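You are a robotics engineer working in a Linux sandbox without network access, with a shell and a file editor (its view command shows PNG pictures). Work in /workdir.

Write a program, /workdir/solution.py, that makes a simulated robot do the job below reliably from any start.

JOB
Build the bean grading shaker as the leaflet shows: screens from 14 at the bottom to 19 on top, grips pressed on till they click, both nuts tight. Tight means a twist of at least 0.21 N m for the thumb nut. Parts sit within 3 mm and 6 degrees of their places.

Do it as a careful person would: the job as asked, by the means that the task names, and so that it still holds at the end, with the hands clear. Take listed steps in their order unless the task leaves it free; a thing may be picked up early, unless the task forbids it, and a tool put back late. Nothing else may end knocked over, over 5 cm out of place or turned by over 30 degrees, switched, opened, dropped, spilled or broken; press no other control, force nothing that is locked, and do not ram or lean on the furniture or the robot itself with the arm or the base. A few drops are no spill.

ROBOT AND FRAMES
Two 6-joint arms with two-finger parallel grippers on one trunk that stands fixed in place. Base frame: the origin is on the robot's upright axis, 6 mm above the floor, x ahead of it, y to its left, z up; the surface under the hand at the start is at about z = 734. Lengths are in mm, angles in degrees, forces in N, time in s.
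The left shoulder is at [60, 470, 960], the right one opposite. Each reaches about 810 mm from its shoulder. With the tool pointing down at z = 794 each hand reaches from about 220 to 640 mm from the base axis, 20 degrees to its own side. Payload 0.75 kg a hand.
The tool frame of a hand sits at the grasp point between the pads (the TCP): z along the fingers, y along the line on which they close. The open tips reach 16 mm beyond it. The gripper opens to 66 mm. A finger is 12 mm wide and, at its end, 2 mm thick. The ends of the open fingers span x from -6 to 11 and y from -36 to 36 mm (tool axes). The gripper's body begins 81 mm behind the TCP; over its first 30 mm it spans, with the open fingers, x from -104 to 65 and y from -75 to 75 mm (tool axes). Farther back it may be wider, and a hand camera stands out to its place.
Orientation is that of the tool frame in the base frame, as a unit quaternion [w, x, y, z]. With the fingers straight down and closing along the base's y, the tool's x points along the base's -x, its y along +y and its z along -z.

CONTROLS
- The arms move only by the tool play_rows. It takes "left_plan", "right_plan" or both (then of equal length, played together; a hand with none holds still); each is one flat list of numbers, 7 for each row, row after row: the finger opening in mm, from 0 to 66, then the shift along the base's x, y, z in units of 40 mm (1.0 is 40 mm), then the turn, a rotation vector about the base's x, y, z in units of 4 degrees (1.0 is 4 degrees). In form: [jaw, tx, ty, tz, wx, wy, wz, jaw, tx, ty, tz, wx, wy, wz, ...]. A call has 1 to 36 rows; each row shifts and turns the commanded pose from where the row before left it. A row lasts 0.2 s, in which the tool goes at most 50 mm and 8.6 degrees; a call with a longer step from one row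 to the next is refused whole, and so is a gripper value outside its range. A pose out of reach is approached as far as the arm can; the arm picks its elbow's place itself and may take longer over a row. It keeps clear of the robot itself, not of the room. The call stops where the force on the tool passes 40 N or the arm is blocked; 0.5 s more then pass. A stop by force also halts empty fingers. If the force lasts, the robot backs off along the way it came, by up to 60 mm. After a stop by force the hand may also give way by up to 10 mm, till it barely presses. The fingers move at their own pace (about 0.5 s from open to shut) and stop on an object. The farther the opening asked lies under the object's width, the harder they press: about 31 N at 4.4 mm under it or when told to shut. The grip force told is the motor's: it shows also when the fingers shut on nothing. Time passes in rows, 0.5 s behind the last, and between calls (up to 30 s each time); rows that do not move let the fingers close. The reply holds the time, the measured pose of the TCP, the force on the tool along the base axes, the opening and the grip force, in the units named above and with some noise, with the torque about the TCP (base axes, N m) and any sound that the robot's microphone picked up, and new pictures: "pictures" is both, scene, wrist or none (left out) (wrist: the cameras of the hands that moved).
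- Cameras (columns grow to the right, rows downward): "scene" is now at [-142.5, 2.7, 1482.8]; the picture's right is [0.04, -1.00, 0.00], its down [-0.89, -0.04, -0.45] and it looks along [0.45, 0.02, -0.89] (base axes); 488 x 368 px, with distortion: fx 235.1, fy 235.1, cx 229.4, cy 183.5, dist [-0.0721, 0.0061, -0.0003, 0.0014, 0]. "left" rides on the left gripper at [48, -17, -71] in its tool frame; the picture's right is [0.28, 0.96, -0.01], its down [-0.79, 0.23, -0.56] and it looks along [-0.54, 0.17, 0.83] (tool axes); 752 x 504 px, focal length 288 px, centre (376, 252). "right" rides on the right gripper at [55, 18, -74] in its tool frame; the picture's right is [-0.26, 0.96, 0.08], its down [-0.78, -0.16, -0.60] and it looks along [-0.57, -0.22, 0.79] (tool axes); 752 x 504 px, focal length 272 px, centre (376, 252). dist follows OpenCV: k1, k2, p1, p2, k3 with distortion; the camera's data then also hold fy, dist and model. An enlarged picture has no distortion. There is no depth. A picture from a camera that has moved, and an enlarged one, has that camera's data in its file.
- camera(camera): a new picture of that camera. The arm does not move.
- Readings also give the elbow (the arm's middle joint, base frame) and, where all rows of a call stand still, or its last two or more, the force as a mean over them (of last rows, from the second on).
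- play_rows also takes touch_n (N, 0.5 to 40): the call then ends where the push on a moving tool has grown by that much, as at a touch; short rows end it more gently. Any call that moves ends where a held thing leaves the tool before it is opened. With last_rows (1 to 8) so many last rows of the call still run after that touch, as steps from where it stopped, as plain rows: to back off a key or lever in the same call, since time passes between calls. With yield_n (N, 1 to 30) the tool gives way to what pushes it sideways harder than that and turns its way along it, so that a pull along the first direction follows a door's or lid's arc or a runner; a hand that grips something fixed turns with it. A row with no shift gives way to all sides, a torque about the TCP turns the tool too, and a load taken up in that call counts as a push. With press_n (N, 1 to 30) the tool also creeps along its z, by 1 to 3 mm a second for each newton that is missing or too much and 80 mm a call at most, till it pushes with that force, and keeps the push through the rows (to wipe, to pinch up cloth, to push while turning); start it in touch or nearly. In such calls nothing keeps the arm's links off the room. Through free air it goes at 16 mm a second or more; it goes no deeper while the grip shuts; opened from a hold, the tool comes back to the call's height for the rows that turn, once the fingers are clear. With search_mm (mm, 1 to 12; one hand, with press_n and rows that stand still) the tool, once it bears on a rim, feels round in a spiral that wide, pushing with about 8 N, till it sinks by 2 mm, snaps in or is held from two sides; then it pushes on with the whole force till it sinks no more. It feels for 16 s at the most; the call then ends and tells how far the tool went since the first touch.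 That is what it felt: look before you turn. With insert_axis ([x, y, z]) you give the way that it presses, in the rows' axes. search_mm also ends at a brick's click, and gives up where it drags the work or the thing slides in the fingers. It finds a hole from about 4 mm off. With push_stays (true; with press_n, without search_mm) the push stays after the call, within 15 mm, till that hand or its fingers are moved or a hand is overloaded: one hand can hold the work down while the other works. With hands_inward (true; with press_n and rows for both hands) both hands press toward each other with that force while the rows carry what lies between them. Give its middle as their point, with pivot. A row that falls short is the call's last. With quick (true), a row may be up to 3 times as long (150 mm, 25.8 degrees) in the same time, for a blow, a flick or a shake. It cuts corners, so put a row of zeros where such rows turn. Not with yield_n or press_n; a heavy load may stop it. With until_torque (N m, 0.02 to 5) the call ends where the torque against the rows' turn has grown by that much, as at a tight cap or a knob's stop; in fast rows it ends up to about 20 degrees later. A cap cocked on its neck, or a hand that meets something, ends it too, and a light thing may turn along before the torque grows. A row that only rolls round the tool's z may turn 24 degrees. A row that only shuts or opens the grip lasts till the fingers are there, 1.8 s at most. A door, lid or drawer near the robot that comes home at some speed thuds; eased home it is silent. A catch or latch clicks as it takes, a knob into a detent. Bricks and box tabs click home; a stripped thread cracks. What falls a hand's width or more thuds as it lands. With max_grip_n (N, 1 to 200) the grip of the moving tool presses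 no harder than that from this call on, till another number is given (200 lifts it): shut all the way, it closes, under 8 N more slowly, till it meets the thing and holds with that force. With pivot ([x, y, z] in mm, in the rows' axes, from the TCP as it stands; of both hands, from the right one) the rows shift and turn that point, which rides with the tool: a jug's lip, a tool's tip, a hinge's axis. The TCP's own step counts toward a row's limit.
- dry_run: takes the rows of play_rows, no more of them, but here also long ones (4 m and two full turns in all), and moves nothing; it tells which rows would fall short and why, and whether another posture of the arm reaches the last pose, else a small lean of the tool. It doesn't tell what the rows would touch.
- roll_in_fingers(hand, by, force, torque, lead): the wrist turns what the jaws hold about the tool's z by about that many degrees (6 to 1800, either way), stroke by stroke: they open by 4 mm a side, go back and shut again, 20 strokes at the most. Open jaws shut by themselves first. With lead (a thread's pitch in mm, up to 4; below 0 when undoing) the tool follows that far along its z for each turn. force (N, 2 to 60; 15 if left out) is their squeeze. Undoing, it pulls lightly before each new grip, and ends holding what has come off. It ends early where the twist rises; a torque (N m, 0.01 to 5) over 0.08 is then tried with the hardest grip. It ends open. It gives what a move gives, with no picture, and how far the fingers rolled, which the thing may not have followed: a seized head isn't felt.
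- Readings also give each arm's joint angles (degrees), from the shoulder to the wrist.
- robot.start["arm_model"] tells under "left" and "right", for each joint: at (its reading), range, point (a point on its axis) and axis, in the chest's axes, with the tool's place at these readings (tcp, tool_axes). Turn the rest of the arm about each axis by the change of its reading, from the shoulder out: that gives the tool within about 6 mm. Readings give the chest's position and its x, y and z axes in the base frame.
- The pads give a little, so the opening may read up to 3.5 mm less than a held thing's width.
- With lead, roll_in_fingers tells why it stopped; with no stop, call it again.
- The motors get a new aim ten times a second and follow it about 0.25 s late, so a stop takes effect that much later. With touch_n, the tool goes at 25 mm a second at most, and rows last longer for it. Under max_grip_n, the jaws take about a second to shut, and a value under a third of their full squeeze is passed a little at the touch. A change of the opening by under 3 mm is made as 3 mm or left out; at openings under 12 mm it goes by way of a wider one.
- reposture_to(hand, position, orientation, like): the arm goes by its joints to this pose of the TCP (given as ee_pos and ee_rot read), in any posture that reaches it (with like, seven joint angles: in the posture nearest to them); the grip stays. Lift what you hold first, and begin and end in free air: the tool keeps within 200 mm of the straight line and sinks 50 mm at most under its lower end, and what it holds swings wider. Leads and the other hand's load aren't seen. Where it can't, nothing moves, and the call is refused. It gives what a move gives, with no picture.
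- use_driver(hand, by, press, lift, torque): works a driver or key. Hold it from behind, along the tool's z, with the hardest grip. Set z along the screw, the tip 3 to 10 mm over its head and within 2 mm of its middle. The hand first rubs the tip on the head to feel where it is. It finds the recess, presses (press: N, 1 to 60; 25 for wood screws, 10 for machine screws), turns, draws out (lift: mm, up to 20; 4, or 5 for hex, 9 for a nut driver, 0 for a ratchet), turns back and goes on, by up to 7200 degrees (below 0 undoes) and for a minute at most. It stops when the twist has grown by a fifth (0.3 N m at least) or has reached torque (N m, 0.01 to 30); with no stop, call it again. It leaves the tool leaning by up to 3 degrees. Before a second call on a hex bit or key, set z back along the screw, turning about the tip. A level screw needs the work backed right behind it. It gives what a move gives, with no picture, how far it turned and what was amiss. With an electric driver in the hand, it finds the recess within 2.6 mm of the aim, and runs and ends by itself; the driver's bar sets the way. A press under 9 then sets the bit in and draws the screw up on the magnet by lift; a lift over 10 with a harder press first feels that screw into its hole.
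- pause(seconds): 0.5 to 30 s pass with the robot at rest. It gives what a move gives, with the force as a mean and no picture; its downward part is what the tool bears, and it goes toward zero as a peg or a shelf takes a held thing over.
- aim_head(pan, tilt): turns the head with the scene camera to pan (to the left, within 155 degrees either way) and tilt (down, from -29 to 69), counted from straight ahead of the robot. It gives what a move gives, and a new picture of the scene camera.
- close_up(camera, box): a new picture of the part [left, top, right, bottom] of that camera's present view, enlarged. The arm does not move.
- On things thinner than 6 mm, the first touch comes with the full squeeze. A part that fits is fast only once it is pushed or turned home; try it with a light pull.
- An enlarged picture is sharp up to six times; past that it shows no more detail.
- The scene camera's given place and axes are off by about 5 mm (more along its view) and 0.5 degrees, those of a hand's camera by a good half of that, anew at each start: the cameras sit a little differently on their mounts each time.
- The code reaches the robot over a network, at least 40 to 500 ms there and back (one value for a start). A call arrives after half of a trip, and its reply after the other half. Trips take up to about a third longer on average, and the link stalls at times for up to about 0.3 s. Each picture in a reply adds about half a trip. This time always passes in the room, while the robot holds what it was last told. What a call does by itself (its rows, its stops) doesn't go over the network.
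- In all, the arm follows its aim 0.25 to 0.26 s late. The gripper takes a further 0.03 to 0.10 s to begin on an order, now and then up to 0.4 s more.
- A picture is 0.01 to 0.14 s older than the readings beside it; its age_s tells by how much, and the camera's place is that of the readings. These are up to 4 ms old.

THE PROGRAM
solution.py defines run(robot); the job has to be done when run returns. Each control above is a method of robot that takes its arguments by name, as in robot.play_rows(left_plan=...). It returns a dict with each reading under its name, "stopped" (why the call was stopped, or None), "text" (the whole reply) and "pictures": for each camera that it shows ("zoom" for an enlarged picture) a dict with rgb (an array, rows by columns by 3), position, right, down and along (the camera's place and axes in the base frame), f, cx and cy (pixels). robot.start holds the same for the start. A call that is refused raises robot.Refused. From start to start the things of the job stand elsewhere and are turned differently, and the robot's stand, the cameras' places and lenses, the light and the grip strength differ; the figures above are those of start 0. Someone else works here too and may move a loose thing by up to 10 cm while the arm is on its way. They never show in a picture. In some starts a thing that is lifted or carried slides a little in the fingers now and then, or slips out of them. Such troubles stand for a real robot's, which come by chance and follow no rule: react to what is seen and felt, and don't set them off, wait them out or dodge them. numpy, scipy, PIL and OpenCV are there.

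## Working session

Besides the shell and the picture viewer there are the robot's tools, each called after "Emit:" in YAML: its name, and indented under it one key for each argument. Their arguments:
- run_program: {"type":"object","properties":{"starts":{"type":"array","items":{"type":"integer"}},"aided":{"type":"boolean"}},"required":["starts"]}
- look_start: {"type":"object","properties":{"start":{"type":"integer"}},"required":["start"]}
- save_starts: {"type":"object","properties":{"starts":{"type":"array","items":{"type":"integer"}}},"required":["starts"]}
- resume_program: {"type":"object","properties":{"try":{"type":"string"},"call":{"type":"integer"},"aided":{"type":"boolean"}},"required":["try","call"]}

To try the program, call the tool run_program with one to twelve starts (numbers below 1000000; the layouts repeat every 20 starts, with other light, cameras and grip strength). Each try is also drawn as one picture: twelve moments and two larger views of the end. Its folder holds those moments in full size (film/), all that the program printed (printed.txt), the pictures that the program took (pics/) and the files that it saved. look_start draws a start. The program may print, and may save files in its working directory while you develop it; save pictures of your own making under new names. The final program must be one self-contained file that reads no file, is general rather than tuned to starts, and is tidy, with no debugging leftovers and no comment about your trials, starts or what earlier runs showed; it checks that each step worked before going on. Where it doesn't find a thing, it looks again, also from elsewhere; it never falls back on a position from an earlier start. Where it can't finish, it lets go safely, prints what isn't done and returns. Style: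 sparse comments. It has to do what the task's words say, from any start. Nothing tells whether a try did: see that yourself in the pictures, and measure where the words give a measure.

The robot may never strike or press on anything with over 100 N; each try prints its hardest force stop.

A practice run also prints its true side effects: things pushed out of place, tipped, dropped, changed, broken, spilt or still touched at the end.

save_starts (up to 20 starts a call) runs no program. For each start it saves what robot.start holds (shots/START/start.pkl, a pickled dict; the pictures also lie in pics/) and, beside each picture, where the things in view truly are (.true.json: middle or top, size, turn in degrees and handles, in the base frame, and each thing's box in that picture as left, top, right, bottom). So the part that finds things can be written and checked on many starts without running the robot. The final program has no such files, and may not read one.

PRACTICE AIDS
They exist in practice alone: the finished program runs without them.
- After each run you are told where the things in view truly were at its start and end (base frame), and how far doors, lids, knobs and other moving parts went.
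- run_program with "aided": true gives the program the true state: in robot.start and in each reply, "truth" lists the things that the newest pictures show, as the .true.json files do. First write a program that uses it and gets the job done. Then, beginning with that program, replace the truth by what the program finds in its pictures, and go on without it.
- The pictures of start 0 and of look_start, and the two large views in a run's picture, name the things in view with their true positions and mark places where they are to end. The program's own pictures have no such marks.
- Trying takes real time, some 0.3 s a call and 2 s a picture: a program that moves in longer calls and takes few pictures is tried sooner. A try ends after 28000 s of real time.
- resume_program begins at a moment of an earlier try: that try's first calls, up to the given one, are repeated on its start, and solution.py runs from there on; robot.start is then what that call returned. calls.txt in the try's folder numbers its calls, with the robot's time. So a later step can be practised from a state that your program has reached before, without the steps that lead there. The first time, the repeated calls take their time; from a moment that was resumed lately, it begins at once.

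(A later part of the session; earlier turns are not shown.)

Emit:
run_program:
  starts: [2,3,4,5,6,7,8,9,10,11]
  aided: true

```text
start 2: the program ran to its end; ended at 32 s after 20 calls; force stops 0; side effects: none; picture: runs/007_start2/film.png
truly, at the start (base frame, mm): catch pan middle [314.0, -234.0, 755.0], turned 11.0 degrees; blue grading screen middle [552.0, 238.0, 755.0], turned -78.0 degrees; red grading screen middle [484.0, -313.0, 755.0], turned -146.0 degrees; yellow grading screen middle [541.0, 123.0, 755.0], turned -100.0 degrees; green grading screen middle [581.0, -45.0, 755.0], turned -104.0 degrees; black grading screen middle [436.0, 368.0, 755.0], turned 32.0 degrees; white grading screen middle [481.0, -175.0, 755.0], turned -83.0 degrees; shaker lid middle [313.0, 283.0, 753.0], turned 66.0 degrees; clamp bar middle [279.0, 24.0, 752.0], turned -98.0 degrees; rubber buffer middle [599.0, 322.0, 745.0], turned 106.0 degrees; rubber buffer middle [578.0, -197.0, 745.0], turned 134.0 degrees; thumb nut middle [572.0, 403.0, 745.0], turned -104.0 degrees; shaker grip middle [299.0, 427.0, 752.0], turned 49.0 degrees; thumb nut middle [616.0, -297.0, 745.0], turned -162.0 degrees; shaker grip middle [328.0, -339.0, 752.0], turned 18.0 degrees; stirring paddle middle [447.0, 497.0, 765.0], turned -48.0 degrees
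truly, at the end (base frame, mm): catch pan middle [314.0, -234.0, 755.0], turned 11.0 degrees; blue grading screen middle [552.0, 238.0, 755.0], turned -78.0 degrees; red grading screen middle [484.0, -313.0, 755.0], turned -146.0 degrees; yellow grading screen middle [541.0, 123.0, 755.0], turned -100.0 degrees; green grading screen middle [581.0, -45.0, 755.0], turned -104.0 degrees; black grading screen middle [436.0, 368.0, 755.0], turned 32.0 degrees; white grading screen middle [481.0, -175.0, 755.0], turned -83.0 degrees; shaker lid middle [313.0, 283.0, 753.0], turned 66.0 degrees; clamp bar middle [279.0, 24.0, 752.0], turned -98.0 degrees; rubber buffer middle [599.0, 322.0, 745.0], turned 106.0 degrees; rubber buffer middle [578.0, -197.0, 745.0], turned 134.0 degrees; thumb nut middle [572.0, 403.0, 745.0], turned -104.0 degrees; shaker grip middle [299.0, 427.0, 752.0], turned 49.0 degrees; thumb nut middle [616.0, -297.0, 745.0], turned -162.0 degrees; shaker grip middle [328.0, -339.0, 752.0], turned 18.0 degrees; stirring paddle middle [447.0, 497.0, 765.0], turned -48.0 degrees

start 3: the program ran to its end; ended at 24 s after 20 calls; force stops 0; side effects: none; picture: runs/007_start3/film.png
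truly, at the start (base frame, mm): catch pan middle [349.0, -172.0, 766.0], turned -68.0 degrees; blue grading screen middle [589.0, 189.0, 766.0], turned -113.0 degrees; red grading screen middle [386.0, -356.0, 766.0], turned 17.0 degrees; yellow grading screen middle [558.0, 55.0, 766.0], turned 79.0 degrees; green grading screen middle [577.0, -69.0, 766.0], turned -106.0 degrees; black grading screen middle [495.0, 324.0, 766.0], turned -72.0 degrees; white grading screen middle [493.0, -172.0, 766.0], turned -100.0 degrees; shaker lid middle [349.0, 233.0, 765.0], turned -83.0 degrees; clamp bar middle [315.0, 71.0, 763.0], turned -107.0 degrees; rubber buffer middle [603.0, 308.0, 757.0], turned 146.0 degrees; rubber buffer middle [567.0, -303.0, 757.0], turned -99.0 degrees; thumb nut middle [581.0, 385.0, 757.0], turned -14.0 degrees; shaker grip middle [457.0, 406.0, 764.0], turned 4.0 degrees; thumb nut middle [526.0, -304.0, 757.0], turned -90.0 degrees; shaker grip middle [280.0, -330.0, 764.0], turned -85.0 degrees; wooden ribs middle [306.0, 50.0, 753.0], turned -102.0 degrees
truly, at the end (base frame, mm): catch pan middle [349.0, -172.0, 766.0], turned -68.0 degrees; blue grading screen middle [589.0, 189.0, 766.0], turned -113.0 degrees; red grading screen middle [386.0, -356.0, 766.0], turned 17.0 degrees; yellow grading screen middle [558.0, 55.0, 766.0], turned 79.0 degrees; green grading screen middle [577.0, -69.0, 766.0], turned -106.0 degrees; black grading screen middle [495.0, 324.0, 766.0], turned -72.0 degrees; white grading screen middle [493.0, -172.0, 766.0], turned -100.0 degrees; shaker lid middle [349.0, 233.0, 765.0], turned -83.0 degrees; clamp bar middle [315.0, 71.0, 763.0], turned -107.0 degrees; rubber buffer middle [603.0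, 308.0, 757.0], turned 146.0 degrees; rubber buffer middle [567.0, -303.0, 757.0], turned -99.0 degrees; thumb nut middle [581.0, 385.0, 757.0], turned -14.0 degrees; shaker grip middle [457.0, 406.0, 764.0], turned 4.0 degrees; thumb nut middle [526.0, -304.0, 757.0], turned -90.0 degrees; shaker grip middle [280.0, -330.0, 764.0], turned -85.0 degrees; stirring paddle middle [408.0, 483.0, 774.0], turned -93.0 degrees

start 4: the program ran to its end; ended at 27 s after 20 calls; force stops 0; side effects: none; picture: runs/007_start4/film.png
truly, at the start (base frame, mm): catch pan middle [320.0, -316.0, 766.0], turned -71.0 degrees; blue grading screen middle [622.0, 79.0, 766.0], turned 150.0 degrees; red grading screen middle [459.0, -437.0, 766.0], turned -82.0 degrees; yellow grading screen middle [588.0, -76.0, 766.0], turned -100.0 degrees; green grading screen middle [579.0, -204.0, 766.0], turned -112.0 degrees; black grading screen middle [460.0, 226.0, 766.0], turned 81.0 degrees; white grading screen middle [521.0, -336.0, 766.0], turned -97.0 degrees; shaker lid middle [393.0, 76.0, 764.0], turned -87.0 degrees; clamp bar middle [344.0, -118.0, 763.0], turned 100.0 degrees; rubber buffer middle [563.0, 196.0, 756.0], turned -166.0 degrees; rubber buffer middle [554.0, -422.0, 756.0], turned 110.0 degrees; thumb nut middle [624.0, 196.0, 756.0], turned -92.0 degrees; shaker grip middle [339.0, 172.0, 763.0], turned 36.0 degrees; thumb nut middle [628.0, -412.0, 756.0], turned 46.0 degrees; shaker grip middle [323.0, -516.0, 763.0], turned -119.0 degrees; shaker base middle [439.0, -131.0, 891.0], turned -95.0 degrees
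truly, at the end (base frame, mm): catch pan middle [320.0, -316.0, 766.0], turned -71.0 degrees; blue grading screen middle [622.0, 79.0, 766.0], turned 150.0 degrees; red grading screen middle [459.0, -437.0, 766.0], turned -82.0 degrees; yellow grading screen middle [588.0, -76.0, 766.0], turned -100.0 degrees; green grading screen middle [579.0, -204.0, 766.0], turned -112.0 degrees; black grading screen middle [460.0, 226.0, 766.0], turned 81.0 degrees; white grading screen middle [521.0, -336.0, 766.0], turned -97.0 degrees; shaker lid middle [393.0, 76.0, 764.0], turned -87.0 degrees; clamp bar middle [344.0, -118.0, 763.0], turned 100.0 degrees; rubber buffer middle [563.0, 196.0, 756.0], turned -166.0 degrees; rubber buffer middle [554.0, -422.0, 756.0], turned 110.0 degrees; thumb nut middle [624.0, 196.0, 756.0], turned -92.0 degrees; shaker grip middle [339.0, 172.0, 763.0], turned 36.0 degrees; thumb nut middle [628.0, -412.0, 756.0], turned 46.0 degrees; shaker grip middle [323.0, -516.0, 763.0], turned -119.0 degrees; stirring paddle middle [366.0, 309.0, 772.0], turned -90.0 degrees

start 5: the program ran to its end; ended at 31 s after 20 calls; force stops 0; side effects: none; picture: runs/007_start5/film.png
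truly, at the start (base frame, mm): catch pan middle [296.0, -230.0, 748.0], turned 62.0 degrees; blue grading screen middle [545.0, 180.0, 748.0], turned -93.0 degrees; red grading screen middle [408.0, -318.0, 748.0], turned 50.0 degrees; yellow grading screen middle [579.0, 48.0, 748.0], turned 69.0 degrees; green grading screen middle [589.0, -99.0, 748.0], turned -177.0 degrees; black grading screen middle [405.0, 323.0, 748.0], turned -119.0 degrees; white grading screen middle [511.0, -222.0, 748.0], turned -88.0 degrees; shaker lid middle [430.0, 209.0, 746.0], turned -111.0 degrees; clamp bar middle [298.0, -10.0, 745.0], turned 107.0 degrees; rubber buffer middle [631.0, 107.0, 739.0], turned 124.0 degrees; rubber buffer middle [307.0, -140.0, 739.0], turned -98.0 degrees; thumb nut middle [554.0, 313.0, 739.0], turned 116.0 degrees; shaker grip middle [514.0, 394.0, 746.0], turned 62.0 degrees; thumb nut middle [493.0, -371.0, 739.0], turned -15.0 degrees; shaker grip middle [267.0, -346.0, 746.0], turned -104.0 degrees; shaker base middle [432.0, -6.0, 866.0], turned -102.0 degrees
truly, at the end (base frame, mm): catch pan middle [296.0, -230.0, 748.0], turned 62.0 degrees; blue grading screen middle [545.0, 180.0, 748.0], turned -93.0 degrees; red grading screen middle [408.0, -318.0, 748.0], turned 50.0 degrees; yellow grading screen middle [579.0, 48.0, 748.0], turned 69.0 degrees; green grading screen middle [589.0, -99.0, 748.0], turned -177.0 degrees; black grading screen middle [405.0, 323.0, 748.0], turned -119.0 degrees; white grading screen middle [511.0, -222.0, 748.0], turned -88.0 degrees; shaker lid middle [430.0, 209.0, 746.0], turned -111.0 degrees; clamp bar middle [298.0, -10.0, 745.0], turned 107.0 degrees; rubber buffer middle [631.0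, 107.0, 739.0], turned 124.0 degrees; rubber buffer middle [307.0, -140.0, 739.0], turned -98.0 degrees; thumb nut middle [554.0, 313.0, 739.0], turned 116.0 degrees; shaker grip middle [514.0, 394.0, 746.0], turned 62.0 degrees; thumb nut middle [493.0, -371.0, 739.0], turned -15.0 degrees; shaker grip middle [267.0, -346.0, 746.0], turned -104.0 degrees; stirring paddle middle [452.0, 416.0, 757.0], turned -63.0 degrees

start 6: the program crashed; ended at 5 s after 3 calls; force stops 0; side effects: none; picture: runs/007_start6/film.png
truly, at the start (base frame, mm): catch pan middle [354.0, 181.0, 754.0], turned -87.0 degrees; blue grading screen middle [520.0, 198.0, 754.0], turned -97.0 degrees; red grading screen middle [480.0, -324.0, 754.0], turned -91.0 degrees; yellow grading screen middle [686.0, 172.0, 754.0], turned 14.0 degrees; green grading screen middle [624.0, -55.0, 754.0], turned -10.0 degrees; black grading screen middle [486.0, 314.0, 754.0], turned -90.0 degrees; white grading screen middle [597.0, -232.0, 754.0], turned -63.0 degrees; shaker lid middle [380.0, -193.0, 752.0], turned -70.0 degrees; clamp bar middle [347.0, 1.0, 751.0], turned -90.0 degrees; rubber buffer middle [370.0, 304.0, 744.0], turned -146.0 degrees; rubber buffer middle [391.0, -355.0, 744.0], turned -35.0 degrees; thumb nut middle [496.0, 426.0, 744.0], turned 31.0 degrees; shaker grip middle [376.0, 364.0, 751.0], turned -109.0 degrees; thumb nut middle [462.0, -233.0, 744.0], turned -90.0 degrees; shaker grip middle [344.0, -313.0, 761.0], turned -70.0 degrees; wooden ribs middle [346.0, -13.0, 740.0], turned -79.0 degrees
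truly, at the end (base frame, mm): catch pan middle [354.0, 181.0, 754.0], turned -87.0 degrees; blue grading screen middle [520.0, 198.0, 754.0], turned -97.0 degrees; red grading screen middle [480.0, -324.0, 754.0], turned -91.0 degrees; yellow grading screen middle [686.0, 172.0, 754.0], turned 14.0 degrees; green grading screen middle [624.0, -55.0, 754.0], turned -10.0 degrees; black grading screen middle [486.0, 314.0, 754.0], turned -90.0 degrees; white grading screen middle [597.0, -232.0, 754.0], turned -63.0 degrees; shaker lid middle [380.0, -193.0, 752.0], turned -70.0 degrees; clamp bar middle [347.0, 1.0, 751.0], turned -90.0 degrees; rubber buffer middle [370.0, 304.0, 744.0], turned -146.0 degrees; rubber buffer middle [391.0, -355.0, 744.0], turned -35.0 degrees; thumb nut middle [496.0, 426.0, 744.0], turned 31.0 degrees; shaker grip middle [376.0, 364.0, 751.0], turned -109.0 degrees; thumb nut middle [462.0, -233.0, 744.0], turned -90.0 degrees; shaker grip middle [344.0, -313.0, 761.0], turned -70.0 degrees; stirring paddle middle [344.0, 521.0, 761.0], turned -85.0 degrees
Traceback (most recent call last):
  File "solution.py", line 180, in run
    keep('park',a.joint(pose([330,470*g,1080],rz(rad(-65*g))@DOWN),pictures='wrist'))
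                ~~~~~~~^^^^^^^^^^^^^^^^^^^^^^^^^^^^^^^^^^^^^^^^^^^^^^^^^^^^^^^^^^^^^
  File "solution.py", line 131, in joint
    Ts=[forward(s.side,q0+(q1-q0)*k/n) for k in range(n+1)]
                           ~~^~~
TypeError: unsupported operand type(s) for -: 'float' and 'NoneType'

start 7: the program ran to its end; ended at 24 s after 20 calls; force stops 0; side effects: none; picture: runs/007_start7/film.png
truly, at the start (base frame, mm): catch pan middle [288.0, -174.0, 749.0], turned -90.0 degrees; blue grading screen middle [497.0, 228.0, 749.0], turned -119.0 degrees; red grading screen middle [454.0, -285.0, 749.0], turned -100.0 degrees; yellow grading screen middle [690.0, 180.0, 749.0], turned 173.0 degrees; green grading screen middle [554.0, 19.0, 749.0], turned -87.0 degrees; black grading screen middle [535.0, 341.0, 749.0], turned -106.0 degrees; white grading screen middle [553.0, -193.0, 749.0], turned -104.0 degrees; shaker lid middle [355.0, 267.0, 747.0], turned -81.0 degrees; clamp bar middle [308.0, 62.0, 745.0], turned -95.0 degrees; rubber buffer middle [617.0, 391.0, 739.0], turned 98.0 degrees; rubber buffer middle [438.0, -133.0, 739.0], turned -173.0 degrees; thumb nut middle [627.0, 321.0, 739.0], turned 121.0 degrees; shaker grip middle [429.0, 351.0, 746.0], turned -163.0 degrees; thumb nut middle [563.0, -306.0, 739.0], turned 128.0 degrees; shaker grip middle [302.0, -294.0, 746.0], turned 3.0 degrees; shaker base middle [423.0, 39.0, 875.0], turned -97.0 degrees
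truly, at the end (base frame, mm): catch pan middle [288.0, -174.0, 749.0], turned -90.0 degrees; blue grading screen middle [497.0, 228.0, 749.0], turned -119.0 degrees; red grading screen middle [454.0, -285.0, 749.0], turned -100.0 degrees; yellow grading screen middle [690.0, 180.0, 749.0], turned 173.0 degrees; green grading screen middle [554.0, 19.0, 749.0], turned -87.0 degrees; black grading screen middle [535.0, 341.0, 749.0], turned -106.0 degrees; white grading screen middle [553.0, -193.0, 749.0], turned -104.0 degrees; shaker lid middle [355.0, 267.0, 747.0], turned -81.0 degrees; clamp bar middle [308.0, 62.0, 745.0], turned -95.0 degrees; rubber buffer middle [617.0, 391.0, 739.0], turned 98.0 degrees; rubber buffer middle [438.0, -133.0, 739.0], turned -173.0 degrees; thumb nut middle [627.0, 321.0, 739.0], turned 121.0 degrees; shaker grip middle [429.0, 351.0, 746.0], turned -163.0 degrees; thumb nut middle [563.0, -306.0, 739.0], turned 128.0 degrees; shaker grip middle [302.0, -294.0, 746.0], turned 3.0 degrees; stirring paddle middle [437.0, 458.0, 755.0], turned -46.0 degrees

start 8: the program ran to its end; ended at 30 s after 20 calls; force stops 0; side effects: none; picture: runs/007_start8/film.png
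truly, at the start (base frame, mm): catch pan middle [325.0, -93.0, 752.0], turned -21.0 degrees; blue grading screen middle [563.0, 214.0, 752.0], turned -66.0 degrees; red grading screen middle [362.0, -238.0, 752.0], turned -89.0 degrees; yellow grading screen middle [687.0, 195.0, 752.0], turned -7.0 degrees; green grading screen middle [616.0, -55.0, 752.0], turned -125.0 degrees; black grading screen middle [528.0, 343.0, 752.0], turned 92.0 degrees; white grading screen middle [497.0, -214.0, 752.0], turned -100.0 degrees; shaker lid middle [351.0, 222.0, 750.0], turned -133.0 degrees; clamp bar middle [330.0, 93.0, 749.0], turned 85.0 degrees; rubber buffer middle [379.0, 89.0, 742.0], turned -21.0 degrees; rubber buffer middle [564.0, -345.0, 742.0], turned 90.0 degrees; thumb nut middle [689.0, 292.0, 742.0], turned 76.0 degrees; shaker grip middle [418.0, 351.0, 749.0], turned 25.0 degrees; thumb nut middle [514.0, -327.0, 742.0], turned -10.0 degrees; shaker grip middle [414.0, -347.0, 749.0], turned 18.0 degrees; shaker base middle [465.0, 11.0, 871.0], turned -97.0 degrees
truly, at the end (base frame, mm): catch pan middle [325.0, -93.0, 752.0], turned -21.0 degrees; blue grading screen middle [563.0, 214.0, 752.0], turned -66.0 degrees; red grading screen middle [362.0, -238.0, 752.0], turned -89.0 degrees; yellow grading screen middle [687.0, 195.0, 752.0], turned -7.0 degrees; green grading screen middle [616.0, -55.0, 752.0], turned -125.0 degrees; black grading screen middle [528.0, 343.0, 752.0], turned 92.0 degrees; white grading screen middle [497.0, -214.0, 752.0], turned -100.0 degrees; shaker lid middle [351.0, 222.0, 750.0], turned -133.0 degrees; clamp bar middle [330.0, 93.0, 749.0], turned 85.0 degrees; rubber buffer middle [379.0, 89.0,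 742.0], turned -21.0 degrees; thumb nut middle [689.0, 292.0, 742.0], turned 76.0 degrees; shaker grip middle [418.0, 351.0, 749.0], turned 25.0 degrees; thumb nut middle [514.0, -327.0, 742.0], turned -10.0 degrees; shaker grip middle [414.0, -347.0, 749.0], turned 18.0 degrees; stirring paddle middle [428.0, 427.0, 761.0], turned -116.0 degrees; stirring paddle middle [509.0, 444.0, 761.0], turned -79.0 degrees

start 9: the program ran to its end; ended at 28 s after 20 calls; force stops 0; side effects: none; picture: runs/007_start9/film.png
truly, at the start (base frame, mm): catch pan middle [322.0, 143.0, 756.0], turned -81.0 degrees; blue grading screen middle [457.0, 129.0, 756.0], turned -79.0 degrees; red grading screen middle [524.0, -374.0, 756.0], turned -86.0 degrees; yellow grading screen middle [692.0, 177.0, 756.0], turned -107.0 degrees; green grading screen middle [623.0, -86.0, 756.0], turned -174.0 degrees; black grading screen middle [424.0, 279.0, 756.0], turned -93.0 degrees; white grading screen middle [677.0, -240.0, 756.0], turned -69.0 degrees; shaker lid middle [400.0, -295.0, 754.0], turned -90.0 degrees; clamp bar middle [355.0, -103.0, 752.0], turned -73.0 degrees; rubber buffer middle [498.0, 305.0, 746.0], turned -167.0 degrees; rubber buffer middle [582.0, -275.0, 746.0], turned 113.0 degrees; thumb nut middle [571.0, 275.0, 746.0], turned -48.0 degrees; shaker grip middle [285.0, 247.0, 753.0], turned 92.0 degrees; thumb nut middle [684.0, -327.0, 746.0], turned 32.0 degrees; shaker grip middle [518.0, -276.0, 753.0], turned -84.0 degrees; wooden ribs middle [335.0, -32.0, 743.0], turned -86.0 degrees
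truly, at the end (base frame, mm): catch pan middle [322.0, 143.0, 756.0], turned -81.0 degrees; blue grading screen middle [457.0, 129.0, 756.0], turned -79.0 degrees; red grading screen middle [524.0, -374.0, 756.0], turned -86.0 degrees; yellow grading screen middle [692.0, 177.0, 756.0], turned -107.0 degrees; green grading screen middle [623.0, -86.0, 756.0], turned -174.0 degrees; black grading screen middle [424.0, 279.0, 756.0], turned -93.0 degrees; white grading screen middle [677.0, -240.0, 756.0], turned -69.0 degrees; shaker lid middle [400.0, -295.0, 754.0], turned -90.0 degrees; clamp bar middle [355.0, -103.0, 752.0], turned -73.0 degrees; rubber buffer middle [498.0, 305.0, 746.0], turned -167.0 degrees; rubber buffer middle [582.0, -275.0, 746.0], turned 113.0 degrees; thumb nut middle [571.0, 275.0, 746.0], turned -48.0 degrees; shaker grip middle [285.0, 247.0, 753.0], turned 92.0 degrees; thumb nut middle [684.0, -327.0, 746.0], turned 32.0 degrees; shaker grip middle [518.0, -276.0, 753.0], turned -84.0 degrees; stirring paddle middle [369.0, 367.0, 763.0], turned -86.0 degrees

start 10: the program ran to its end; ended at 25 s after 20 calls; force stops 0; side effects: none; picture: runs/007_start10/film.png
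truly, at the start (base frame, mm): catch pan middle [330.0, -153.0, 756.0], turned -89.0 degrees; blue grading screen middle [479.0, 215.0, 756.0], turned -89.0 degrees; red grading screen middle [356.0, -294.0, 756.0], turned -179.0 degrees; yellow grading screen middle [574.0, 92.0, 756.0], turned -105.0 degrees; green grading screen middle [612.0, -40.0, 756.0], turned 101.0 degrees; black grading screen middle [443.0, 363.0, 756.0], turned 78.0 degrees; white grading screen middle [438.0, -168.0, 756.0], turned -105.0 degrees; shaker lid middle [348.0, 227.0, 754.0], turned -101.0 degrees; clamp bar middle [323.0, -1.0, 753.0], turned 69.0 degrees; rubber buffer middle [683.0, 209.0, 747.0], turned 70.0 degrees; rubber buffer middle [527.0, -98.0, 747.0], turned -169.0 degrees; thumb nut middle [696.0, 418.0, 747.0], turned -103.0 degrees; shaker grip middle [363.0, 443.0, 753.0], turned 63.0 degrees; thumb nut middle [538.0, -275.0, 747.0], turned -125.0 degrees; shaker grip middle [283.0, -266.0, 753.0], turned -106.0 degrees; wooden ribs middle [311.0, 19.0, 743.0], turned -96.0 degrees
truly, at the end (base frame, mm): catch pan middle [330.0, -153.0, 756.0], turned -89.0 degrees; blue grading screen middle [479.0, 215.0, 756.0], turned -89.0 degrees; red grading screen middle [356.0, -294.0, 756.0], turned -179.0 degrees; yellow grading screen middle [574.0, 92.0, 756.0], turned -105.0 degrees; green grading screen middle [612.0, -40.0, 756.0], turned 101.0 degrees; black grading screen middle [443.0, 363.0, 756.0], turned 78.0 degrees; white grading screen middle [438.0, -168.0, 756.0], turned -105.0 degrees; shaker lid middle [348.0, 227.0, 754.0], turned -101.0 degrees; clamp bar middle [323.0, -1.0, 753.0], turned 69.0 degrees; rubber buffer middle [683.0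, 209.0, 747.0], turned 70.0 degrees; rubber buffer middle [527.0, -98.0, 747.0], turned -169.0 degrees; shaker grip middle [363.0, 443.0, 753.0], turned 63.0 degrees; thumb nut middle [538.0, -275.0, 747.0], turned -125.0 degrees; shaker grip middle [283.0, -266.0, 753.0], turned -106.0 degrees; stirring paddle middle [473.0, 464.0, 767.0], turned -62.0 degrees; stirring paddle middle [356.0, 511.0, 767.0], turned -83.0 degrees

start 11: the program ran to its end; ended at 32 s after 20 calls; force stops 0; side effects: none; picture: runs/007_start11/film.png
truly, at the start (base frame, mm): catch pan middle [346.0, 75.0, 753.0], turned -79.0 degrees; blue grading screen middle [585.0, 102.0, 753.0], turned -92.0 degrees; red grading screen middle [449.0, -451.0, 753.0], turned -75.0 degrees; yellow grading screen middle [589.0, -51.0, 753.0], turned -82.0 degrees; green grading screen middle [597.0, -200.0, 753.0], turned -64.0 degrees; black grading screen middle [413.0, 231.0, 753.0], turned -123.0 degrees; white grading screen middle [506.0, -334.0, 753.0], turned -112.0 degrees; shaker lid middle [356.0, -331.0, 751.0], turned -54.0 degrees; clamp bar middle [326.0, -149.0, 749.0], turned -122.0 degrees; rubber buffer middle [721.0, 226.0, 744.0], turned 14.0 degrees; rubber buffer middle [592.0, -497.0, 744.0], turned -153.0 degrees; thumb nut middle [580.0, 281.0, 744.0], turned -67.0 degrees; shaker grip middle [316.0, 236.0, 751.0], turned 20.0 degrees; thumb nut middle [598.0, -339.0, 744.0], turned 126.0 degrees; shaker grip middle [294.0, -395.0, 751.0], turned 20.0 degrees; shaker base middle [430.0, -138.0, 872.0], turned -97.0 degrees
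truly, at the end (base frame, mm): catch pan middle [346.0, 75.0, 753.0], turned -79.0 degrees; blue grading screen middle [585.0, 102.0, 753.0], turned -92.0 degrees; red grading screen middle [449.0, -451.0, 753.0], turned -75.0 degrees; yellow grading screen middle [589.0, -51.0, 753.0], turned -82.0 degrees; green grading screen middle [597.0, -200.0, 753.0], turned -64.0 degrees; black grading screen middle [413.0, 231.0, 753.0], turned -123.0 degrees; white grading screen middle [506.0, -334.0, 753.0], turned -112.0 degrees; shaker lid middle [356.0, -331.0, 751.0], turned -54.0 degrees; clamp bar middle [326.0, -149.0, 749.0], turned -122.0 degrees; rubber buffer middle [721.0, 226.0, 744.0], turned 14.0 degrees; rubber buffer middle [592.0, -497.0, 744.0], turned -153.0 degrees; thumb nut middle [580.0, 281.0, 744.0], turned -67.0 degrees; shaker grip middle [316.0, 236.0, 751.0], turned 20.0 degrees; thumb nut middle [598.0, -339.0, 744.0], turned 126.0 degrees; shaker grip middle [294.0, -395.0, 751.0], turned 20.0 degrees; stirring paddle middle [370.0, 319.0, 761.0], turned -139.0 degrees
```

Emit:
run_program:
  starts: [12,13,14,15,16,17,18,19,20,21]
  aided: true

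```text
start 12: the program ran to its end; ended at 28 s after 20 calls; force stops 0; side effects: none; picture: runs/008_start12/film.png
truly, at the start (base frame, mm): catch pan middle [369.0, 100.0, 758.0], turned -73.0 degrees; blue grading screen middle [599.0, 156.0, 758.0], turned -78.0 degrees; red grading screen middle [580.0, -354.0, 758.0], turned -91.0 degrees; yellow grading screen middle [490.0, 118.0, 758.0], turned -68.0 degrees; green grading screen middle [649.0, -108.0, 758.0], turned -63.0 degrees; black grading screen middle [428.0, 242.0, 758.0], turned -50.0 degrees; white grading screen middle [651.0, -240.0, 758.0], turned -108.0 degrees; shaker lid middle [463.0, -298.0, 756.0], turned -84.0 degrees; clamp bar middle [386.0, -45.0, 755.0], turned 93.0 degrees; rubber buffer middle [591.0, -26.0, 748.0], turned -86.0 degrees; rubber buffer middle [537.0, -218.0, 748.0], turned 107.0 degrees; thumb nut middle [521.0, 345.0, 748.0], turned -8.0 degrees; shaker grip middle [308.0, 265.0, 755.0], turned 18.0 degrees; thumb nut middle [702.0, -403.0, 748.0], turned 4.0 degrees; shaker grip middle [507.0, -426.0, 755.0], turned -77.0 degrees; wooden ribs middle [379.0, -51.0, 745.0], turned -84.0 degrees
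truly, at the end (base frame, mm): catch pan middle [369.0, 100.0, 758.0], turned -73.0 degrees; blue grading screen middle [599.0, 156.0, 758.0], turned -78.0 degrees; red grading screen middle [580.0, -354.0, 758.0], turned -91.0 degrees; yellow grading screen middle [490.0, 118.0, 758.0], turned -68.0 degrees; green grading screen middle [649.0, -108.0, 758.0], turned -63.0 degrees; black grading screen middle [428.0, 242.0, 758.0], turned -50.0 degrees; white grading screen middle [651.0, -240.0, 758.0], turned -108.0 degrees; shaker lid middle [463.0, -298.0, 756.0], turned -84.0 degrees; clamp bar middle [386.0, -45.0, 755.0], turned 93.0 degrees; rubber buffer middle [591.0, -26.0, 748.0], turned -86.0 degrees; rubber buffer middle [537.0, -218.0, 748.0], turned 107.0 degrees; thumb nut middle [521.0, 345.0, 748.0], turned -8.0 degrees; shaker grip middle [308.0, 265.0, 755.0], turned 18.0 degrees; thumb nut middle [702.0, -403.0, 748.0], turned 4.0 degrees; shaker grip middle [507.0, -426.0, 755.0], turned -77.0 degrees; stirring paddle middle [369.0, 329.0, 768.0], turned -111.0 degrees

start 13: the program ran to its end; ended at 28 s after 20 calls; force stops 0; side effects: none; picture: runs/008_start13/film.png
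truly, at the start (base frame, mm): catch pan middle [316.0, 133.0, 763.0], turned -94.0 degrees; blue grading screen middle [503.0, 130.0, 763.0], turned -88.0 degrees; red grading screen middle [530.0, -398.0, 763.0], turned -176.0 degrees; yellow grading screen middle [640.0, 134.0, 763.0], turned 106.0 degrees; green grading screen middle [614.0, -130.0, 763.0], turned -58.0 degrees; black grading screen middle [403.0, 277.0, 763.0], turned -105.0 degrees; white grading screen middle [574.0, -253.0, 763.0], turned -67.0 degrees; shaker lid middle [379.0, -314.0, 761.0], turned -80.0 degrees; clamp bar middle [309.0, -98.0, 757.0], turned 97.0 degrees; rubber buffer middle [554.0, 343.0, 754.0], turned -18.0 degrees; rubber buffer middle [687.0, -315.0, 754.0], turned 119.0 degrees; thumb nut middle [638.0, 236.0, 754.0], turned -90.0 degrees; shaker grip middle [259.0, 237.0, 761.0], turned 175.0 degrees; thumb nut middle [609.0, -361.0, 754.0], turned -165.0 degrees; shaker grip middle [473.0, -256.0, 761.0], turned 176.0 degrees; wooden ribs middle [336.0, -83.0, 750.0], turned -84.0 degrees
truly, at the end (base frame, mm): catch pan middle [316.0, 133.0, 763.0], turned -94.0 degrees; blue grading screen middle [503.0, 130.0, 763.0], turned -88.0 degrees; red grading screen middle [530.0, -398.0, 763.0], turned -176.0 degrees; yellow grading screen middle [640.0, 134.0, 763.0], turned 106.0 degrees; green grading screen middle [614.0, -130.0, 763.0], turned -58.0 degrees; black grading screen middle [403.0, 277.0, 763.0], turned -105.0 degrees; white grading screen middle [574.0, -253.0, 763.0], turned -67.0 degrees; shaker lid middle [379.0, -314.0, 761.0], turned -80.0 degrees; clamp bar middle [309.0, -98.0, 757.0], turned 97.0 degrees; rubber buffer middle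 [687.0, -315.0, 754.0], turned 119.0 degrees; thumb nut middle [638.0, 236.0, 754.0], turned -90.0 degrees; shaker grip middle [259.0, 237.0, 761.0], turned 175.0 degrees; thumb nut middle [609.0, -361.0, 754.0], turned -165.0 degrees; shaker grip middle [473.0, -256.0, 761.0], turned 176.0 degrees; stirring paddle middle [399.0, 377.0, 771.0], turned -77.0 degrees; stirring paddle middle [304.0, 331.0, 771.0], turned -99.0 degrees

start 14: the program crashed; ended at 5 s after 3 calls; force stops 0; side effects: none; picture: runs/008_start14/film.png
truly, at the start (base frame, mm): catch pan middle [386.0, -129.0, 765.0], turned -101.0 degrees; blue grading screen middle [562.0, 313.0, 765.0], turned -76.0 degrees; red grading screen middle [485.0, -215.0, 765.0], turned -85.0 degrees; yellow grading screen middle [582.0, 168.0, 765.0], turned 147.0 degrees; green grading screen middle [589.0, 15.0, 765.0], turned -72.0 degrees; black grading screen middle [436.0, 440.0, 765.0], turned -94.0 degrees; white grading screen middle [597.0, -103.0, 765.0], turned -89.0 degrees; shaker lid middle [316.0, 264.0, 763.0], turned -76.0 degrees; clamp bar middle [310.0, 45.0, 761.0], turned -64.0 degrees; rubber buffer middle [632.0, 437.0, 755.0], turned 78.0 degrees; rubber buffer middle [647.0, -180.0, 755.0], turned 96.0 degrees; thumb nut middle [513.0, 418.0, 755.0], turned -70.0 degrees; shaker grip middle [312.0, 404.0, 762.0], turned 53.0 degrees; thumb nut middle [681.0, -158.0, 755.0], turned -76.0 degrees; shaker grip middle [358.0, -271.0, 762.0], turned -137.0 degrees; wooden ribs middle [326.0, 78.0, 751.0], turned -84.0 degrees
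truly, at the end (base frame, mm): catch pan middle [386.0, -129.0, 765.0], turned -101.0 degrees; blue grading screen middle [562.0, 313.0, 765.0], turned -76.0 degrees; red grading screen middle [485.0, -215.0, 765.0], turned -85.0 degrees; yellow grading screen middle [582.0, 168.0, 765.0], turned 147.0 degrees; green grading screen middle [589.0, 15.0, 765.0], turned -72.0 degrees; black grading screen middle [436.0, 440.0, 765.0], turned -94.0 degrees; white grading screen middle [597.0, -103.0, 765.0], turned -89.0 degrees; shaker lid middle [316.0, 264.0, 763.0], turned -76.0 degrees; clamp bar middle [310.0, 45.0, 761.0], turned -64.0 degrees; rubber buffer middle [632.0, 437.0, 755.0], turned 78.0 degrees; rubber buffer middle [647.0, -180.0, 755.0], turned 96.0 degrees; thumb nut middle [513.0, 418.0, 755.0], turned -70.0 degrees; shaker grip middle [312.0, 404.0, 762.0], turned 53.0 degrees; thumb nut middle [681.0, -158.0, 755.0], turned -76.0 degrees; shaker grip middle [358.0, -271.0, 762.0], turned -137.0 degrees; stirring paddle middle [273.0, 500.0, 772.0], turned -137.0 degrees
Traceback (most recent call last):
  File "solution.py", line 180, in run
    keep('park',a.joint(pose([330,470*g,1080],rz(rad(-65*g))@DOWN),pictures='wrist'))
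                ~~~~~~~^^^^^^^^^^^^^^^^^^^^^^^^^^^^^^^^^^^^^^^^^^^^^^^^^^^^^^^^^^^^^
  File "solution.py", line 131, in joint
    Ts=[forward(s.side,q0+(q1-q0)*k/n) for k in range(n+1)]
                           ~~^~~
TypeError: unsupported operand type(s) for -: 'float' and 'NoneType'

start 15: the program ran to its end; ended at 28 s after 20 calls; force stops 0; side effects: none; picture: runs/008_start15/film.png
truly, at the start (base frame, mm): catch pan middle [334.0, -160.0, 757.0], turned -86.0 degrees; blue grading screen middle [437.0, 296.0, 757.0], turned -87.0 degrees; red grading screen middle [451.0, -222.0, 757.0], turned -98.0 degrees; yellow grading screen middle [586.0, 143.0, 757.0], turned -107.0 degrees; green grading screen middle [607.0, 13.0, 757.0], turned -93.0 degrees; black grading screen middle [419.0, 452.0, 757.0], turned -99.0 degrees; white grading screen middle [558.0, -115.0, 757.0], turned -115.0 degrees; shaker lid middle [317.0, 262.0, 755.0], turned -108.0 degrees; clamp bar middle [322.0, 30.0, 755.0], turned 101.0 degrees; rubber buffer middle [562.0, 328.0, 748.0], turned 155.0 degrees; rubber buffer middle [543.0, -193.0, 748.0], turned 131.0 degrees; thumb nut middle [538.0, 405.0, 748.0], turned 74.0 degrees; shaker grip middle [308.0, 416.0, 755.0], turned -179.0 degrees; thumb nut middle [418.0, -73.0, 748.0], turned 77.0 degrees; shaker grip middle [346.0, -243.0, 755.0], turned -159.0 degrees; wooden ribs middle [311.0, 46.0, 744.0], turned -86.0 degrees
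truly, at the end (base frame, mm): catch pan middle [334.0, -160.0, 757.0], turned -86.0 degrees; blue grading screen middle [437.0, 296.0, 757.0], turned -87.0 degrees; red grading screen middle [451.0, -222.0, 757.0], turned -98.0 degrees; yellow grading screen middle [586.0, 143.0, 757.0], turned -107.0 degrees; green grading screen middle [607.0, 13.0, 757.0], turned -93.0 degrees; black grading screen middle [419.0, 452.0, 757.0], turned -99.0 degrees; white grading screen middle [558.0, -115.0, 757.0], turned -115.0 degrees; shaker lid middle [317.0, 262.0, 755.0], turned -108.0 degrees; clamp bar middle [322.0, 30.0, 755.0], turned 101.0 degrees; rubber buffer middle [562.0, 328.0, 748.0], turned 155.0 degrees; rubber buffer middle [543.0, -193.0, 748.0], turned 131.0 degrees; thumb nut middle [538.0, 405.0, 748.0], turned 74.0 degrees; shaker grip middle [308.0, 416.0, 755.0], turned -179.0 degrees; thumb nut middle [418.0, -73.0, 748.0], turned 77.0 degrees; shaker grip middle [346.0, -243.0, 755.0], turned -159.0 degrees; stirring paddle middle [385.0, 541.0, 768.0], turned -67.0 degrees

start 16: the program ran to its end; ended at 24 s after 20 calls; force stops 0; side effects: none; picture: runs/008_start16/film.png
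truly, at the start (base frame, mm): catch pan middle [300.0, -166.0, 754.0], turned -90.0 degrees; blue grading screen middle [555.0, 227.0, 754.0], turned -95.0 degrees; red grading screen middle [407.0, -277.0, 754.0], turned -110.0 degrees; yellow grading screen middle [694.0, 161.0, 754.0], turned 73.0 degrees; green grading screen middle [604.0, -35.0, 754.0], turned -123.0 degrees; black grading screen middle [496.0, 369.0, 754.0], turned -165.0 degrees; white grading screen middle [523.0, -212.0, 754.0], turned -101.0 degrees; shaker lid middle [414.0, 259.0, 752.0], turned 44.0 degrees; clamp bar middle [295.0, -15.0, 751.0], turned -99.0 degrees; rubber buffer middle [610.0, 288.0, 744.0], turned 93.0 degrees; rubber buffer middle [402.0, -203.0, 744.0], turned 23.0 degrees; thumb nut middle [638.0, 379.0, 744.0], turned -34.0 degrees; shaker grip middle [351.0, 374.0, 752.0], turned 119.0 degrees; thumb nut middle [508.0, -346.0, 744.0], turned -150.0 degrees; shaker grip middle [287.0, -352.0, 752.0], turned -143.0 degrees; shaker base middle [421.0, 37.0, 879.0], turned -77.0 degrees
truly, at the end (base frame, mm): catch pan middle [300.0, -166.0, 754.0], turned -90.0 degrees; blue grading screen middle [555.0, 227.0, 754.0], turned -95.0 degrees; red grading screen middle [407.0, -277.0, 754.0], turned -110.0 degrees; yellow grading screen middle [694.0, 161.0, 754.0], turned 73.0 degrees; green grading screen middle [604.0, -35.0, 754.0], turned -123.0 degrees; black grading screen middle [496.0, 369.0, 754.0], turned -165.0 degrees; white grading screen middle [523.0, -212.0, 754.0], turned -101.0 degrees; shaker lid middle [414.0, 259.0, 752.0], turned 44.0 degrees; clamp bar middle [295.0, -15.0, 751.0], turned -99.0 degrees; rubber buffer middle [610.0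, 288.0, 744.0], turned 93.0 degrees; rubber buffer middle [402.0, -203.0, 744.0], turned 23.0 degrees; thumb nut middle [638.0, 379.0, 744.0], turned -34.0 degrees; shaker grip middle [351.0, 374.0, 752.0], turned 119.0 degrees; thumb nut middle [508.0, -346.0, 744.0], turned -150.0 degrees; shaker grip middle [287.0, -352.0, 752.0], turned -143.0 degrees; stirring paddle middle [461.0, 461.0, 764.0], turned -128.0 degrees

start 17: the program ran to its end; ended at 25 s after 20 calls; force stops 0; side effects: none; picture: runs/008_start17/film.png
truly, at the start (base frame, mm): catch pan middle [337.0, 97.0, 747.0], turned -97.0 degrees; blue grading screen middle [510.0, 114.0, 747.0], turned -97.0 degrees; red grading screen middle [458.0, -404.0, 747.0], turned -93.0 degrees; yellow grading screen middle [556.0, -11.0, 747.0], turned -80.0 degrees; green grading screen middle [597.0, -156.0, 747.0], turned -67.0 degrees; black grading screen middle [401.0, 271.0, 747.0], turned -147.0 degrees; white grading screen middle [518.0, -280.0, 747.0], turned -82.0 degrees; shaker lid middle [344.0, -333.0, 746.0], turned -76.0 degrees; clamp bar middle [321.0, -173.0, 745.0], turned 85.0 degrees; rubber buffer middle [626.0, 126.0, 738.0], turned 142.0 degrees; rubber buffer middle [614.0, -326.0, 738.0], turned 165.0 degrees; thumb nut middle [558.0, 241.0, 738.0], turned 135.0 degrees; shaker grip middle [268.0, 282.0, 745.0], turned 173.0 degrees; thumb nut middle [578.0, -462.0, 738.0], turned 94.0 degrees; shaker grip middle [329.0, -440.0, 745.0], turned -141.0 degrees; shaker base middle [428.0, -99.0, 868.0], turned -86.0 degrees
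truly, at the end (base frame, mm): catch pan middle [337.0, 97.0, 747.0], turned -97.0 degrees; blue grading screen middle [510.0, 114.0, 747.0], turned -97.0 degrees; red grading screen middle [458.0, -404.0, 747.0], turned -93.0 degrees; yellow grading screen middle [556.0, -11.0, 747.0], turned -80.0 degrees; green grading screen middle [597.0, -156.0, 747.0], turned -67.0 degrees; black grading screen middle [401.0, 271.0, 747.0], turned -147.0 degrees; white grading screen middle [518.0, -280.0, 747.0], turned -82.0 degrees; shaker lid middle [344.0, -333.0, 746.0], turned -76.0 degrees; clamp bar middle [321.0, -173.0, 745.0], turned 85.0 degrees; rubber buffer middle [626.0, 126.0, 738.0], turned 142.0 degrees; rubber buffer middle [614.0, -326.0, 738.0], turned 165.0 degrees; thumb nut middle [558.0, 241.0, 738.0], turned 135.0 degrees; shaker grip middle [268.0, 282.0, 745.0], turned 173.0 degrees; thumb nut middle [578.0, -462.0, 738.0], turned 94.0 degrees; shaker grip middle [329.0, -440.0, 745.0], turned -141.0 degrees; stirring paddle middle [380.0, 361.0, 758.0], turned -86.0 degrees

start 18: the program ran to its end; ended at 25 s after 20 calls; force stops 0; side effects: none; picture: runs/008_start18/film.png
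truly, at the start (base frame, mm): catch pan middle [422.0, -220.0, 754.0], turned -81.0 degrees; blue grading screen middle [620.0, 187.0, 754.0], turned 10.0 degrees; red grading screen middle [403.0, -353.0, 754.0], turned -123.0 degrees; yellow grading screen middle [609.0, 53.0, 754.0], turned -95.0 degrees; green grading screen middle [601.0, -80.0, 754.0], turned -85.0 degrees; black grading screen middle [551.0, 300.0, 754.0], turned 160.0 degrees; white grading screen middle [591.0, -242.0, 754.0], turned -76.0 degrees; shaker lid middle [425.0, 183.0, 752.0], turned -87.0 degrees; clamp bar middle [359.0, 12.0, 750.0], turned -78.0 degrees; rubber buffer middle [461.0, 318.0, 744.0], turned -120.0 degrees; thumb nut middle [637.0, 385.0, 744.0], turned -65.0 degrees; shaker grip middle [392.0, 302.0, 751.0], turned -105.0 degrees; thumb nut middle [703.0, -386.0, 744.0], turned 61.0 degrees; shaker grip middle [308.0, -354.0, 751.0], turned 107.0 degrees; stirring paddle middle [395.0, 403.0, 763.0], turned -83.0 degrees; shaker base middle [476.0, -13.0, 876.0], turned -93.0 degrees
truly, at the end (base frame, mm): catch pan middle [422.0, -220.0, 754.0], turned -81.0 degrees; blue grading screen middle [620.0, 187.0, 754.0], turned 10.0 degrees; red grading screen middle [403.0, -353.0, 754.0], turned -123.0 degrees; yellow grading screen middle [609.0, 53.0, 754.0], turned -95.0 degrees; green grading screen middle [601.0, -80.0, 754.0], turned -85.0 degrees; black grading screen middle [551.0, 300.0, 754.0], turned 160.0 degrees; white grading screen middle [591.0, -242.0, 754.0], turned -76.0 degrees; shaker lid middle [425.0, 183.0, 752.0], turned -87.0 degrees; clamp bar middle [359.0, 12.0, 750.0], turned -78.0 degrees; rubber buffer middle [461.0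, 318.0, 744.0], turned -120.0 degrees; rubber buffer middle [591.0, -394.0, 744.0], turned 109.0 degrees; thumb nut middle [637.0, 385.0, 744.0], turned -65.0 degrees; shaker grip middle [392.0, 302.0, 751.0], turned -105.0 degrees; thumb nut middle [703.0, -386.0, 744.0], turned 61.0 degrees; shaker grip middle [308.0, -354.0, 751.0], turned 107.0 degrees; stirring paddle middle [395.0, 403.0, 763.0], turned -83.0 degrees

start 19: the program ran to its end; ended at 24 s after 20 calls; force stops 0; side effects: none; picture: runs/008_start19/film.png
truly, at the start (base frame, mm): catch pan middle [312.0, -286.0, 755.0], turned 91.0 degrees; blue grading screen middle [513.0, 146.0, 755.0], turned -97.0 degrees; red grading screen middle [511.0, -365.0, 755.0], turned -87.0 degrees; yellow grading screen middle [618.0, 41.0, 755.0], turned -100.0 degrees; green grading screen middle [596.0, -144.0, 755.0], turned -106.0 degrees; black grading screen middle [584.0, 276.0, 755.0], turned -101.0 degrees; white grading screen middle [551.0, -261.0, 755.0], turned -104.0 degrees; shaker lid middle [408.0, 238.0, 753.0], turned 2.0 degrees; clamp bar middle [370.0, 13.0, 753.0], turned 83.0 degrees; rubber buffer middle [565.0, -77.0, 746.0], turned -154.0 degrees; rubber buffer middle [370.0, -417.0, 746.0], turned -61.0 degrees; thumb nut middle [617.0, 146.0, 746.0], turned 46.0 degrees; shaker grip middle [464.0, 358.0, 753.0], turned -111.0 degrees; thumb nut middle [641.0, -286.0, 746.0], turned 116.0 degrees; shaker grip middle [422.0, -355.0, 753.0], turned 15.0 degrees; shaker base middle [469.0, -47.0, 874.0], turned -96.0 degrees
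truly, at the end (base frame, mm): catch pan middle [312.0, -286.0, 755.0], turned 91.0 degrees; blue grading screen middle [513.0, 146.0, 755.0], turned -97.0 degrees; red grading screen middle [511.0, -365.0, 755.0], turned -87.0 degrees; yellow grading screen middle [618.0, 41.0, 755.0], turned -100.0 degrees; green grading screen middle [596.0, -144.0, 755.0], turned -106.0 degrees; black grading screen middle [584.0, 276.0, 755.0], turned -101.0 degrees; white grading screen middle [551.0, -261.0, 755.0], turned -104.0 degrees; shaker lid middle [408.0, 238.0, 753.0], turned 2.0 degrees; clamp bar middle [370.0, 13.0, 753.0], turned 83.0 degrees; rubber buffer middle [565.0, -77.0, 746.0], turned -154.0 degrees; rubber buffer middle [370.0, -417.0, 746.0], turned -61.0 degrees; thumb nut middle [617.0, 146.0, 746.0], turned 46.0 degrees; shaker grip middle [464.0, 358.0, 753.0], turned -111.0 degrees; thumb nut middle [641.0, -286.0, 746.0], turned 116.0 degrees; shaker grip middle [422.0, -355.0, 753.0], turned 15.0 degrees; stirring paddle middle [403.0, 394.0, 764.0], turned -85.0 degrees

start 20: the program ran to its end; ended at 30 s after 20 calls; force stops 0; side effects: none; picture: runs/008_start20/film.png
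truly, at the start (base frame, mm): catch pan middle [294.0, -318.0, 752.0], turned -164.0 degrees; blue grading screen middle [619.0, 103.0, 752.0], turned -118.0 degrees; red grading screen middle [392.0, -402.0, 752.0], turned -101.0 degrees; yellow grading screen middle [597.0, -71.0, 752.0], turned -127.0 degrees; green grading screen middle [574.0, -216.0, 752.0], turned -89.0 degrees; black grading screen middle [487.0, 224.0, 752.0], turned -119.0 degrees; white grading screen middle [543.0, -340.0, 752.0], turned -98.0 degrees; shaker lid middle [402.0, 89.0, 750.0], turned -110.0 degrees; clamp bar middle [362.0, -72.0, 749.0], turned -104.0 degrees; rubber buffer middle [490.0, 97.0, 742.0], turned -22.0 degrees; thumb nut middle [609.0, 256.0, 742.0], turned -86.0 degrees; shaker grip middle [392.0, 248.0, 749.0], turned -11.0 degrees; thumb nut middle [556.0, -497.0, 742.0], turned -180.0 degrees; shaker grip middle [409.0, -496.0, 749.0], turned -127.0 degrees; shaker base middle [453.0, -108.0, 878.0], turned -100.0 degrees; wooden ribs middle [359.0, -69.0, 738.0], turned -97.0 degrees
truly, at the end (base frame, mm): catch pan middle [294.0, -318.0, 752.0], turned -164.0 degrees; blue grading screen middle [619.0, 103.0, 752.0], turned -118.0 degrees; red grading screen middle [392.0, -402.0, 752.0], turned -101.0 degrees; yellow grading screen middle [597.0, -71.0, 752.0], turned -127.0 degrees; green grading screen middle [574.0, -216.0, 752.0], turned -89.0 degrees; black grading screen middle [487.0, 224.0, 752.0], turned -119.0 degrees; white grading screen middle [543.0, -340.0, 752.0], turned -98.0 degrees; shaker lid middle [402.0, 89.0, 750.0], turned -110.0 degrees; clamp bar middle [362.0, -72.0, 749.0], turned -104.0 degrees; rubber buffer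 middle [490.0, 97.0, 742.0], turned -22.0 degrees; rubber buffer middle [604.0, -433.0, 742.0], turned 111.0 degrees; thumb nut middle [609.0, 256.0, 742.0], turned -86.0 degrees; shaker grip middle [392.0, 248.0, 749.0], turned -11.0 degrees; thumb nut middle [556.0, -497.0, 742.0], turned -180.0 degrees; shaker grip middle [409.0, -496.0, 749.0], turned -127.0 degrees; stirring paddle middle [439.0, 317.0, 759.0], turned -63.0 degrees

start 21: the program ran to its end; ended at 32 s after 20 calls; force stops 0; side effects: none; picture: runs/008_start21/film.png
truly, at the start (base frame, mm): catch pan middle [358.0, -210.0, 747.0], turned -59.0 degrees; blue grading screen middle [548.0, 178.0, 747.0], turned -112.0 degrees; red grading screen middle [521.0, -380.0, 747.0], turned -34.0 degrees; yellow grading screen middle [598.0, 74.0, 747.0], turned -91.0 degrees; green grading screen middle [577.0, -87.0, 747.0], turned 79.0 degrees; black grading screen middle [427.0, 285.0, 747.0], turned -80.0 degrees; white grading screen middle [506.0, -251.0, 747.0], turned -117.0 degrees; shaker lid middle [310.0, 224.0, 745.0], turned -103.0 degrees; clamp bar middle [324.0, -58.0, 745.0], turned 98.0 degrees; rubber buffer middle [561.0, 361.0, 738.0], turned -115.0 degrees; rubber buffer middle [642.0, -202.0, 738.0], turned -4.0 degrees; thumb nut middle [468.0, 153.0, 738.0], turned -22.0 degrees; shaker grip middle [306.0, 340.0, 745.0], turned 112.0 degrees; thumb nut middle [648.0, -322.0, 738.0], turned 26.0 degrees; shaker grip middle [318.0, -370.0, 745.0], turned 30.0 degrees; wooden ribs middle [323.0, -40.0, 734.0], turned -80.0 degrees
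truly, at the end (base frame, mm): catch pan middle [358.0, -210.0, 747.0], turned -59.0 degrees; blue grading screen middle [548.0, 178.0, 747.0], turned -112.0 degrees; red grading screen middle [521.0, -380.0, 747.0], turned -34.0 degrees; yellow grading screen middle [598.0, 74.0, 747.0], turned -91.0 degrees; green grading screen middle [577.0, -87.0, 747.0], turned 79.0 degrees; black grading screen middle [427.0, 285.0, 747.0], turned -80.0 degrees; white grading screen middle [506.0, -251.0, 747.0], turned -117.0 degrees; shaker lid middle [310.0, 224.0, 745.0], turned -103.0 degrees; clamp bar middle [324.0, -58.0, 745.0], turned 98.0 degrees; rubber buffer middle [561.0, 361.0, 738.0], turned -115.0 degrees; rubber buffer middle [642.0, -202.0, 738.0], turned -4.0 degrees; thumb nut middle [468.0, 153.0, 738.0], turned -22.0 degrees; shaker grip middle [306.0, 340.0, 745.0], turned 112.0 degrees; thumb nut middle [648.0, -322.0, 738.0], turned 26.0 degrees; shaker grip middle [318.0, -370.0, 745.0], turned 30.0 degrees; stirring paddle middle [413.0, 390.0, 756.0], turned -80.0 degrees
```

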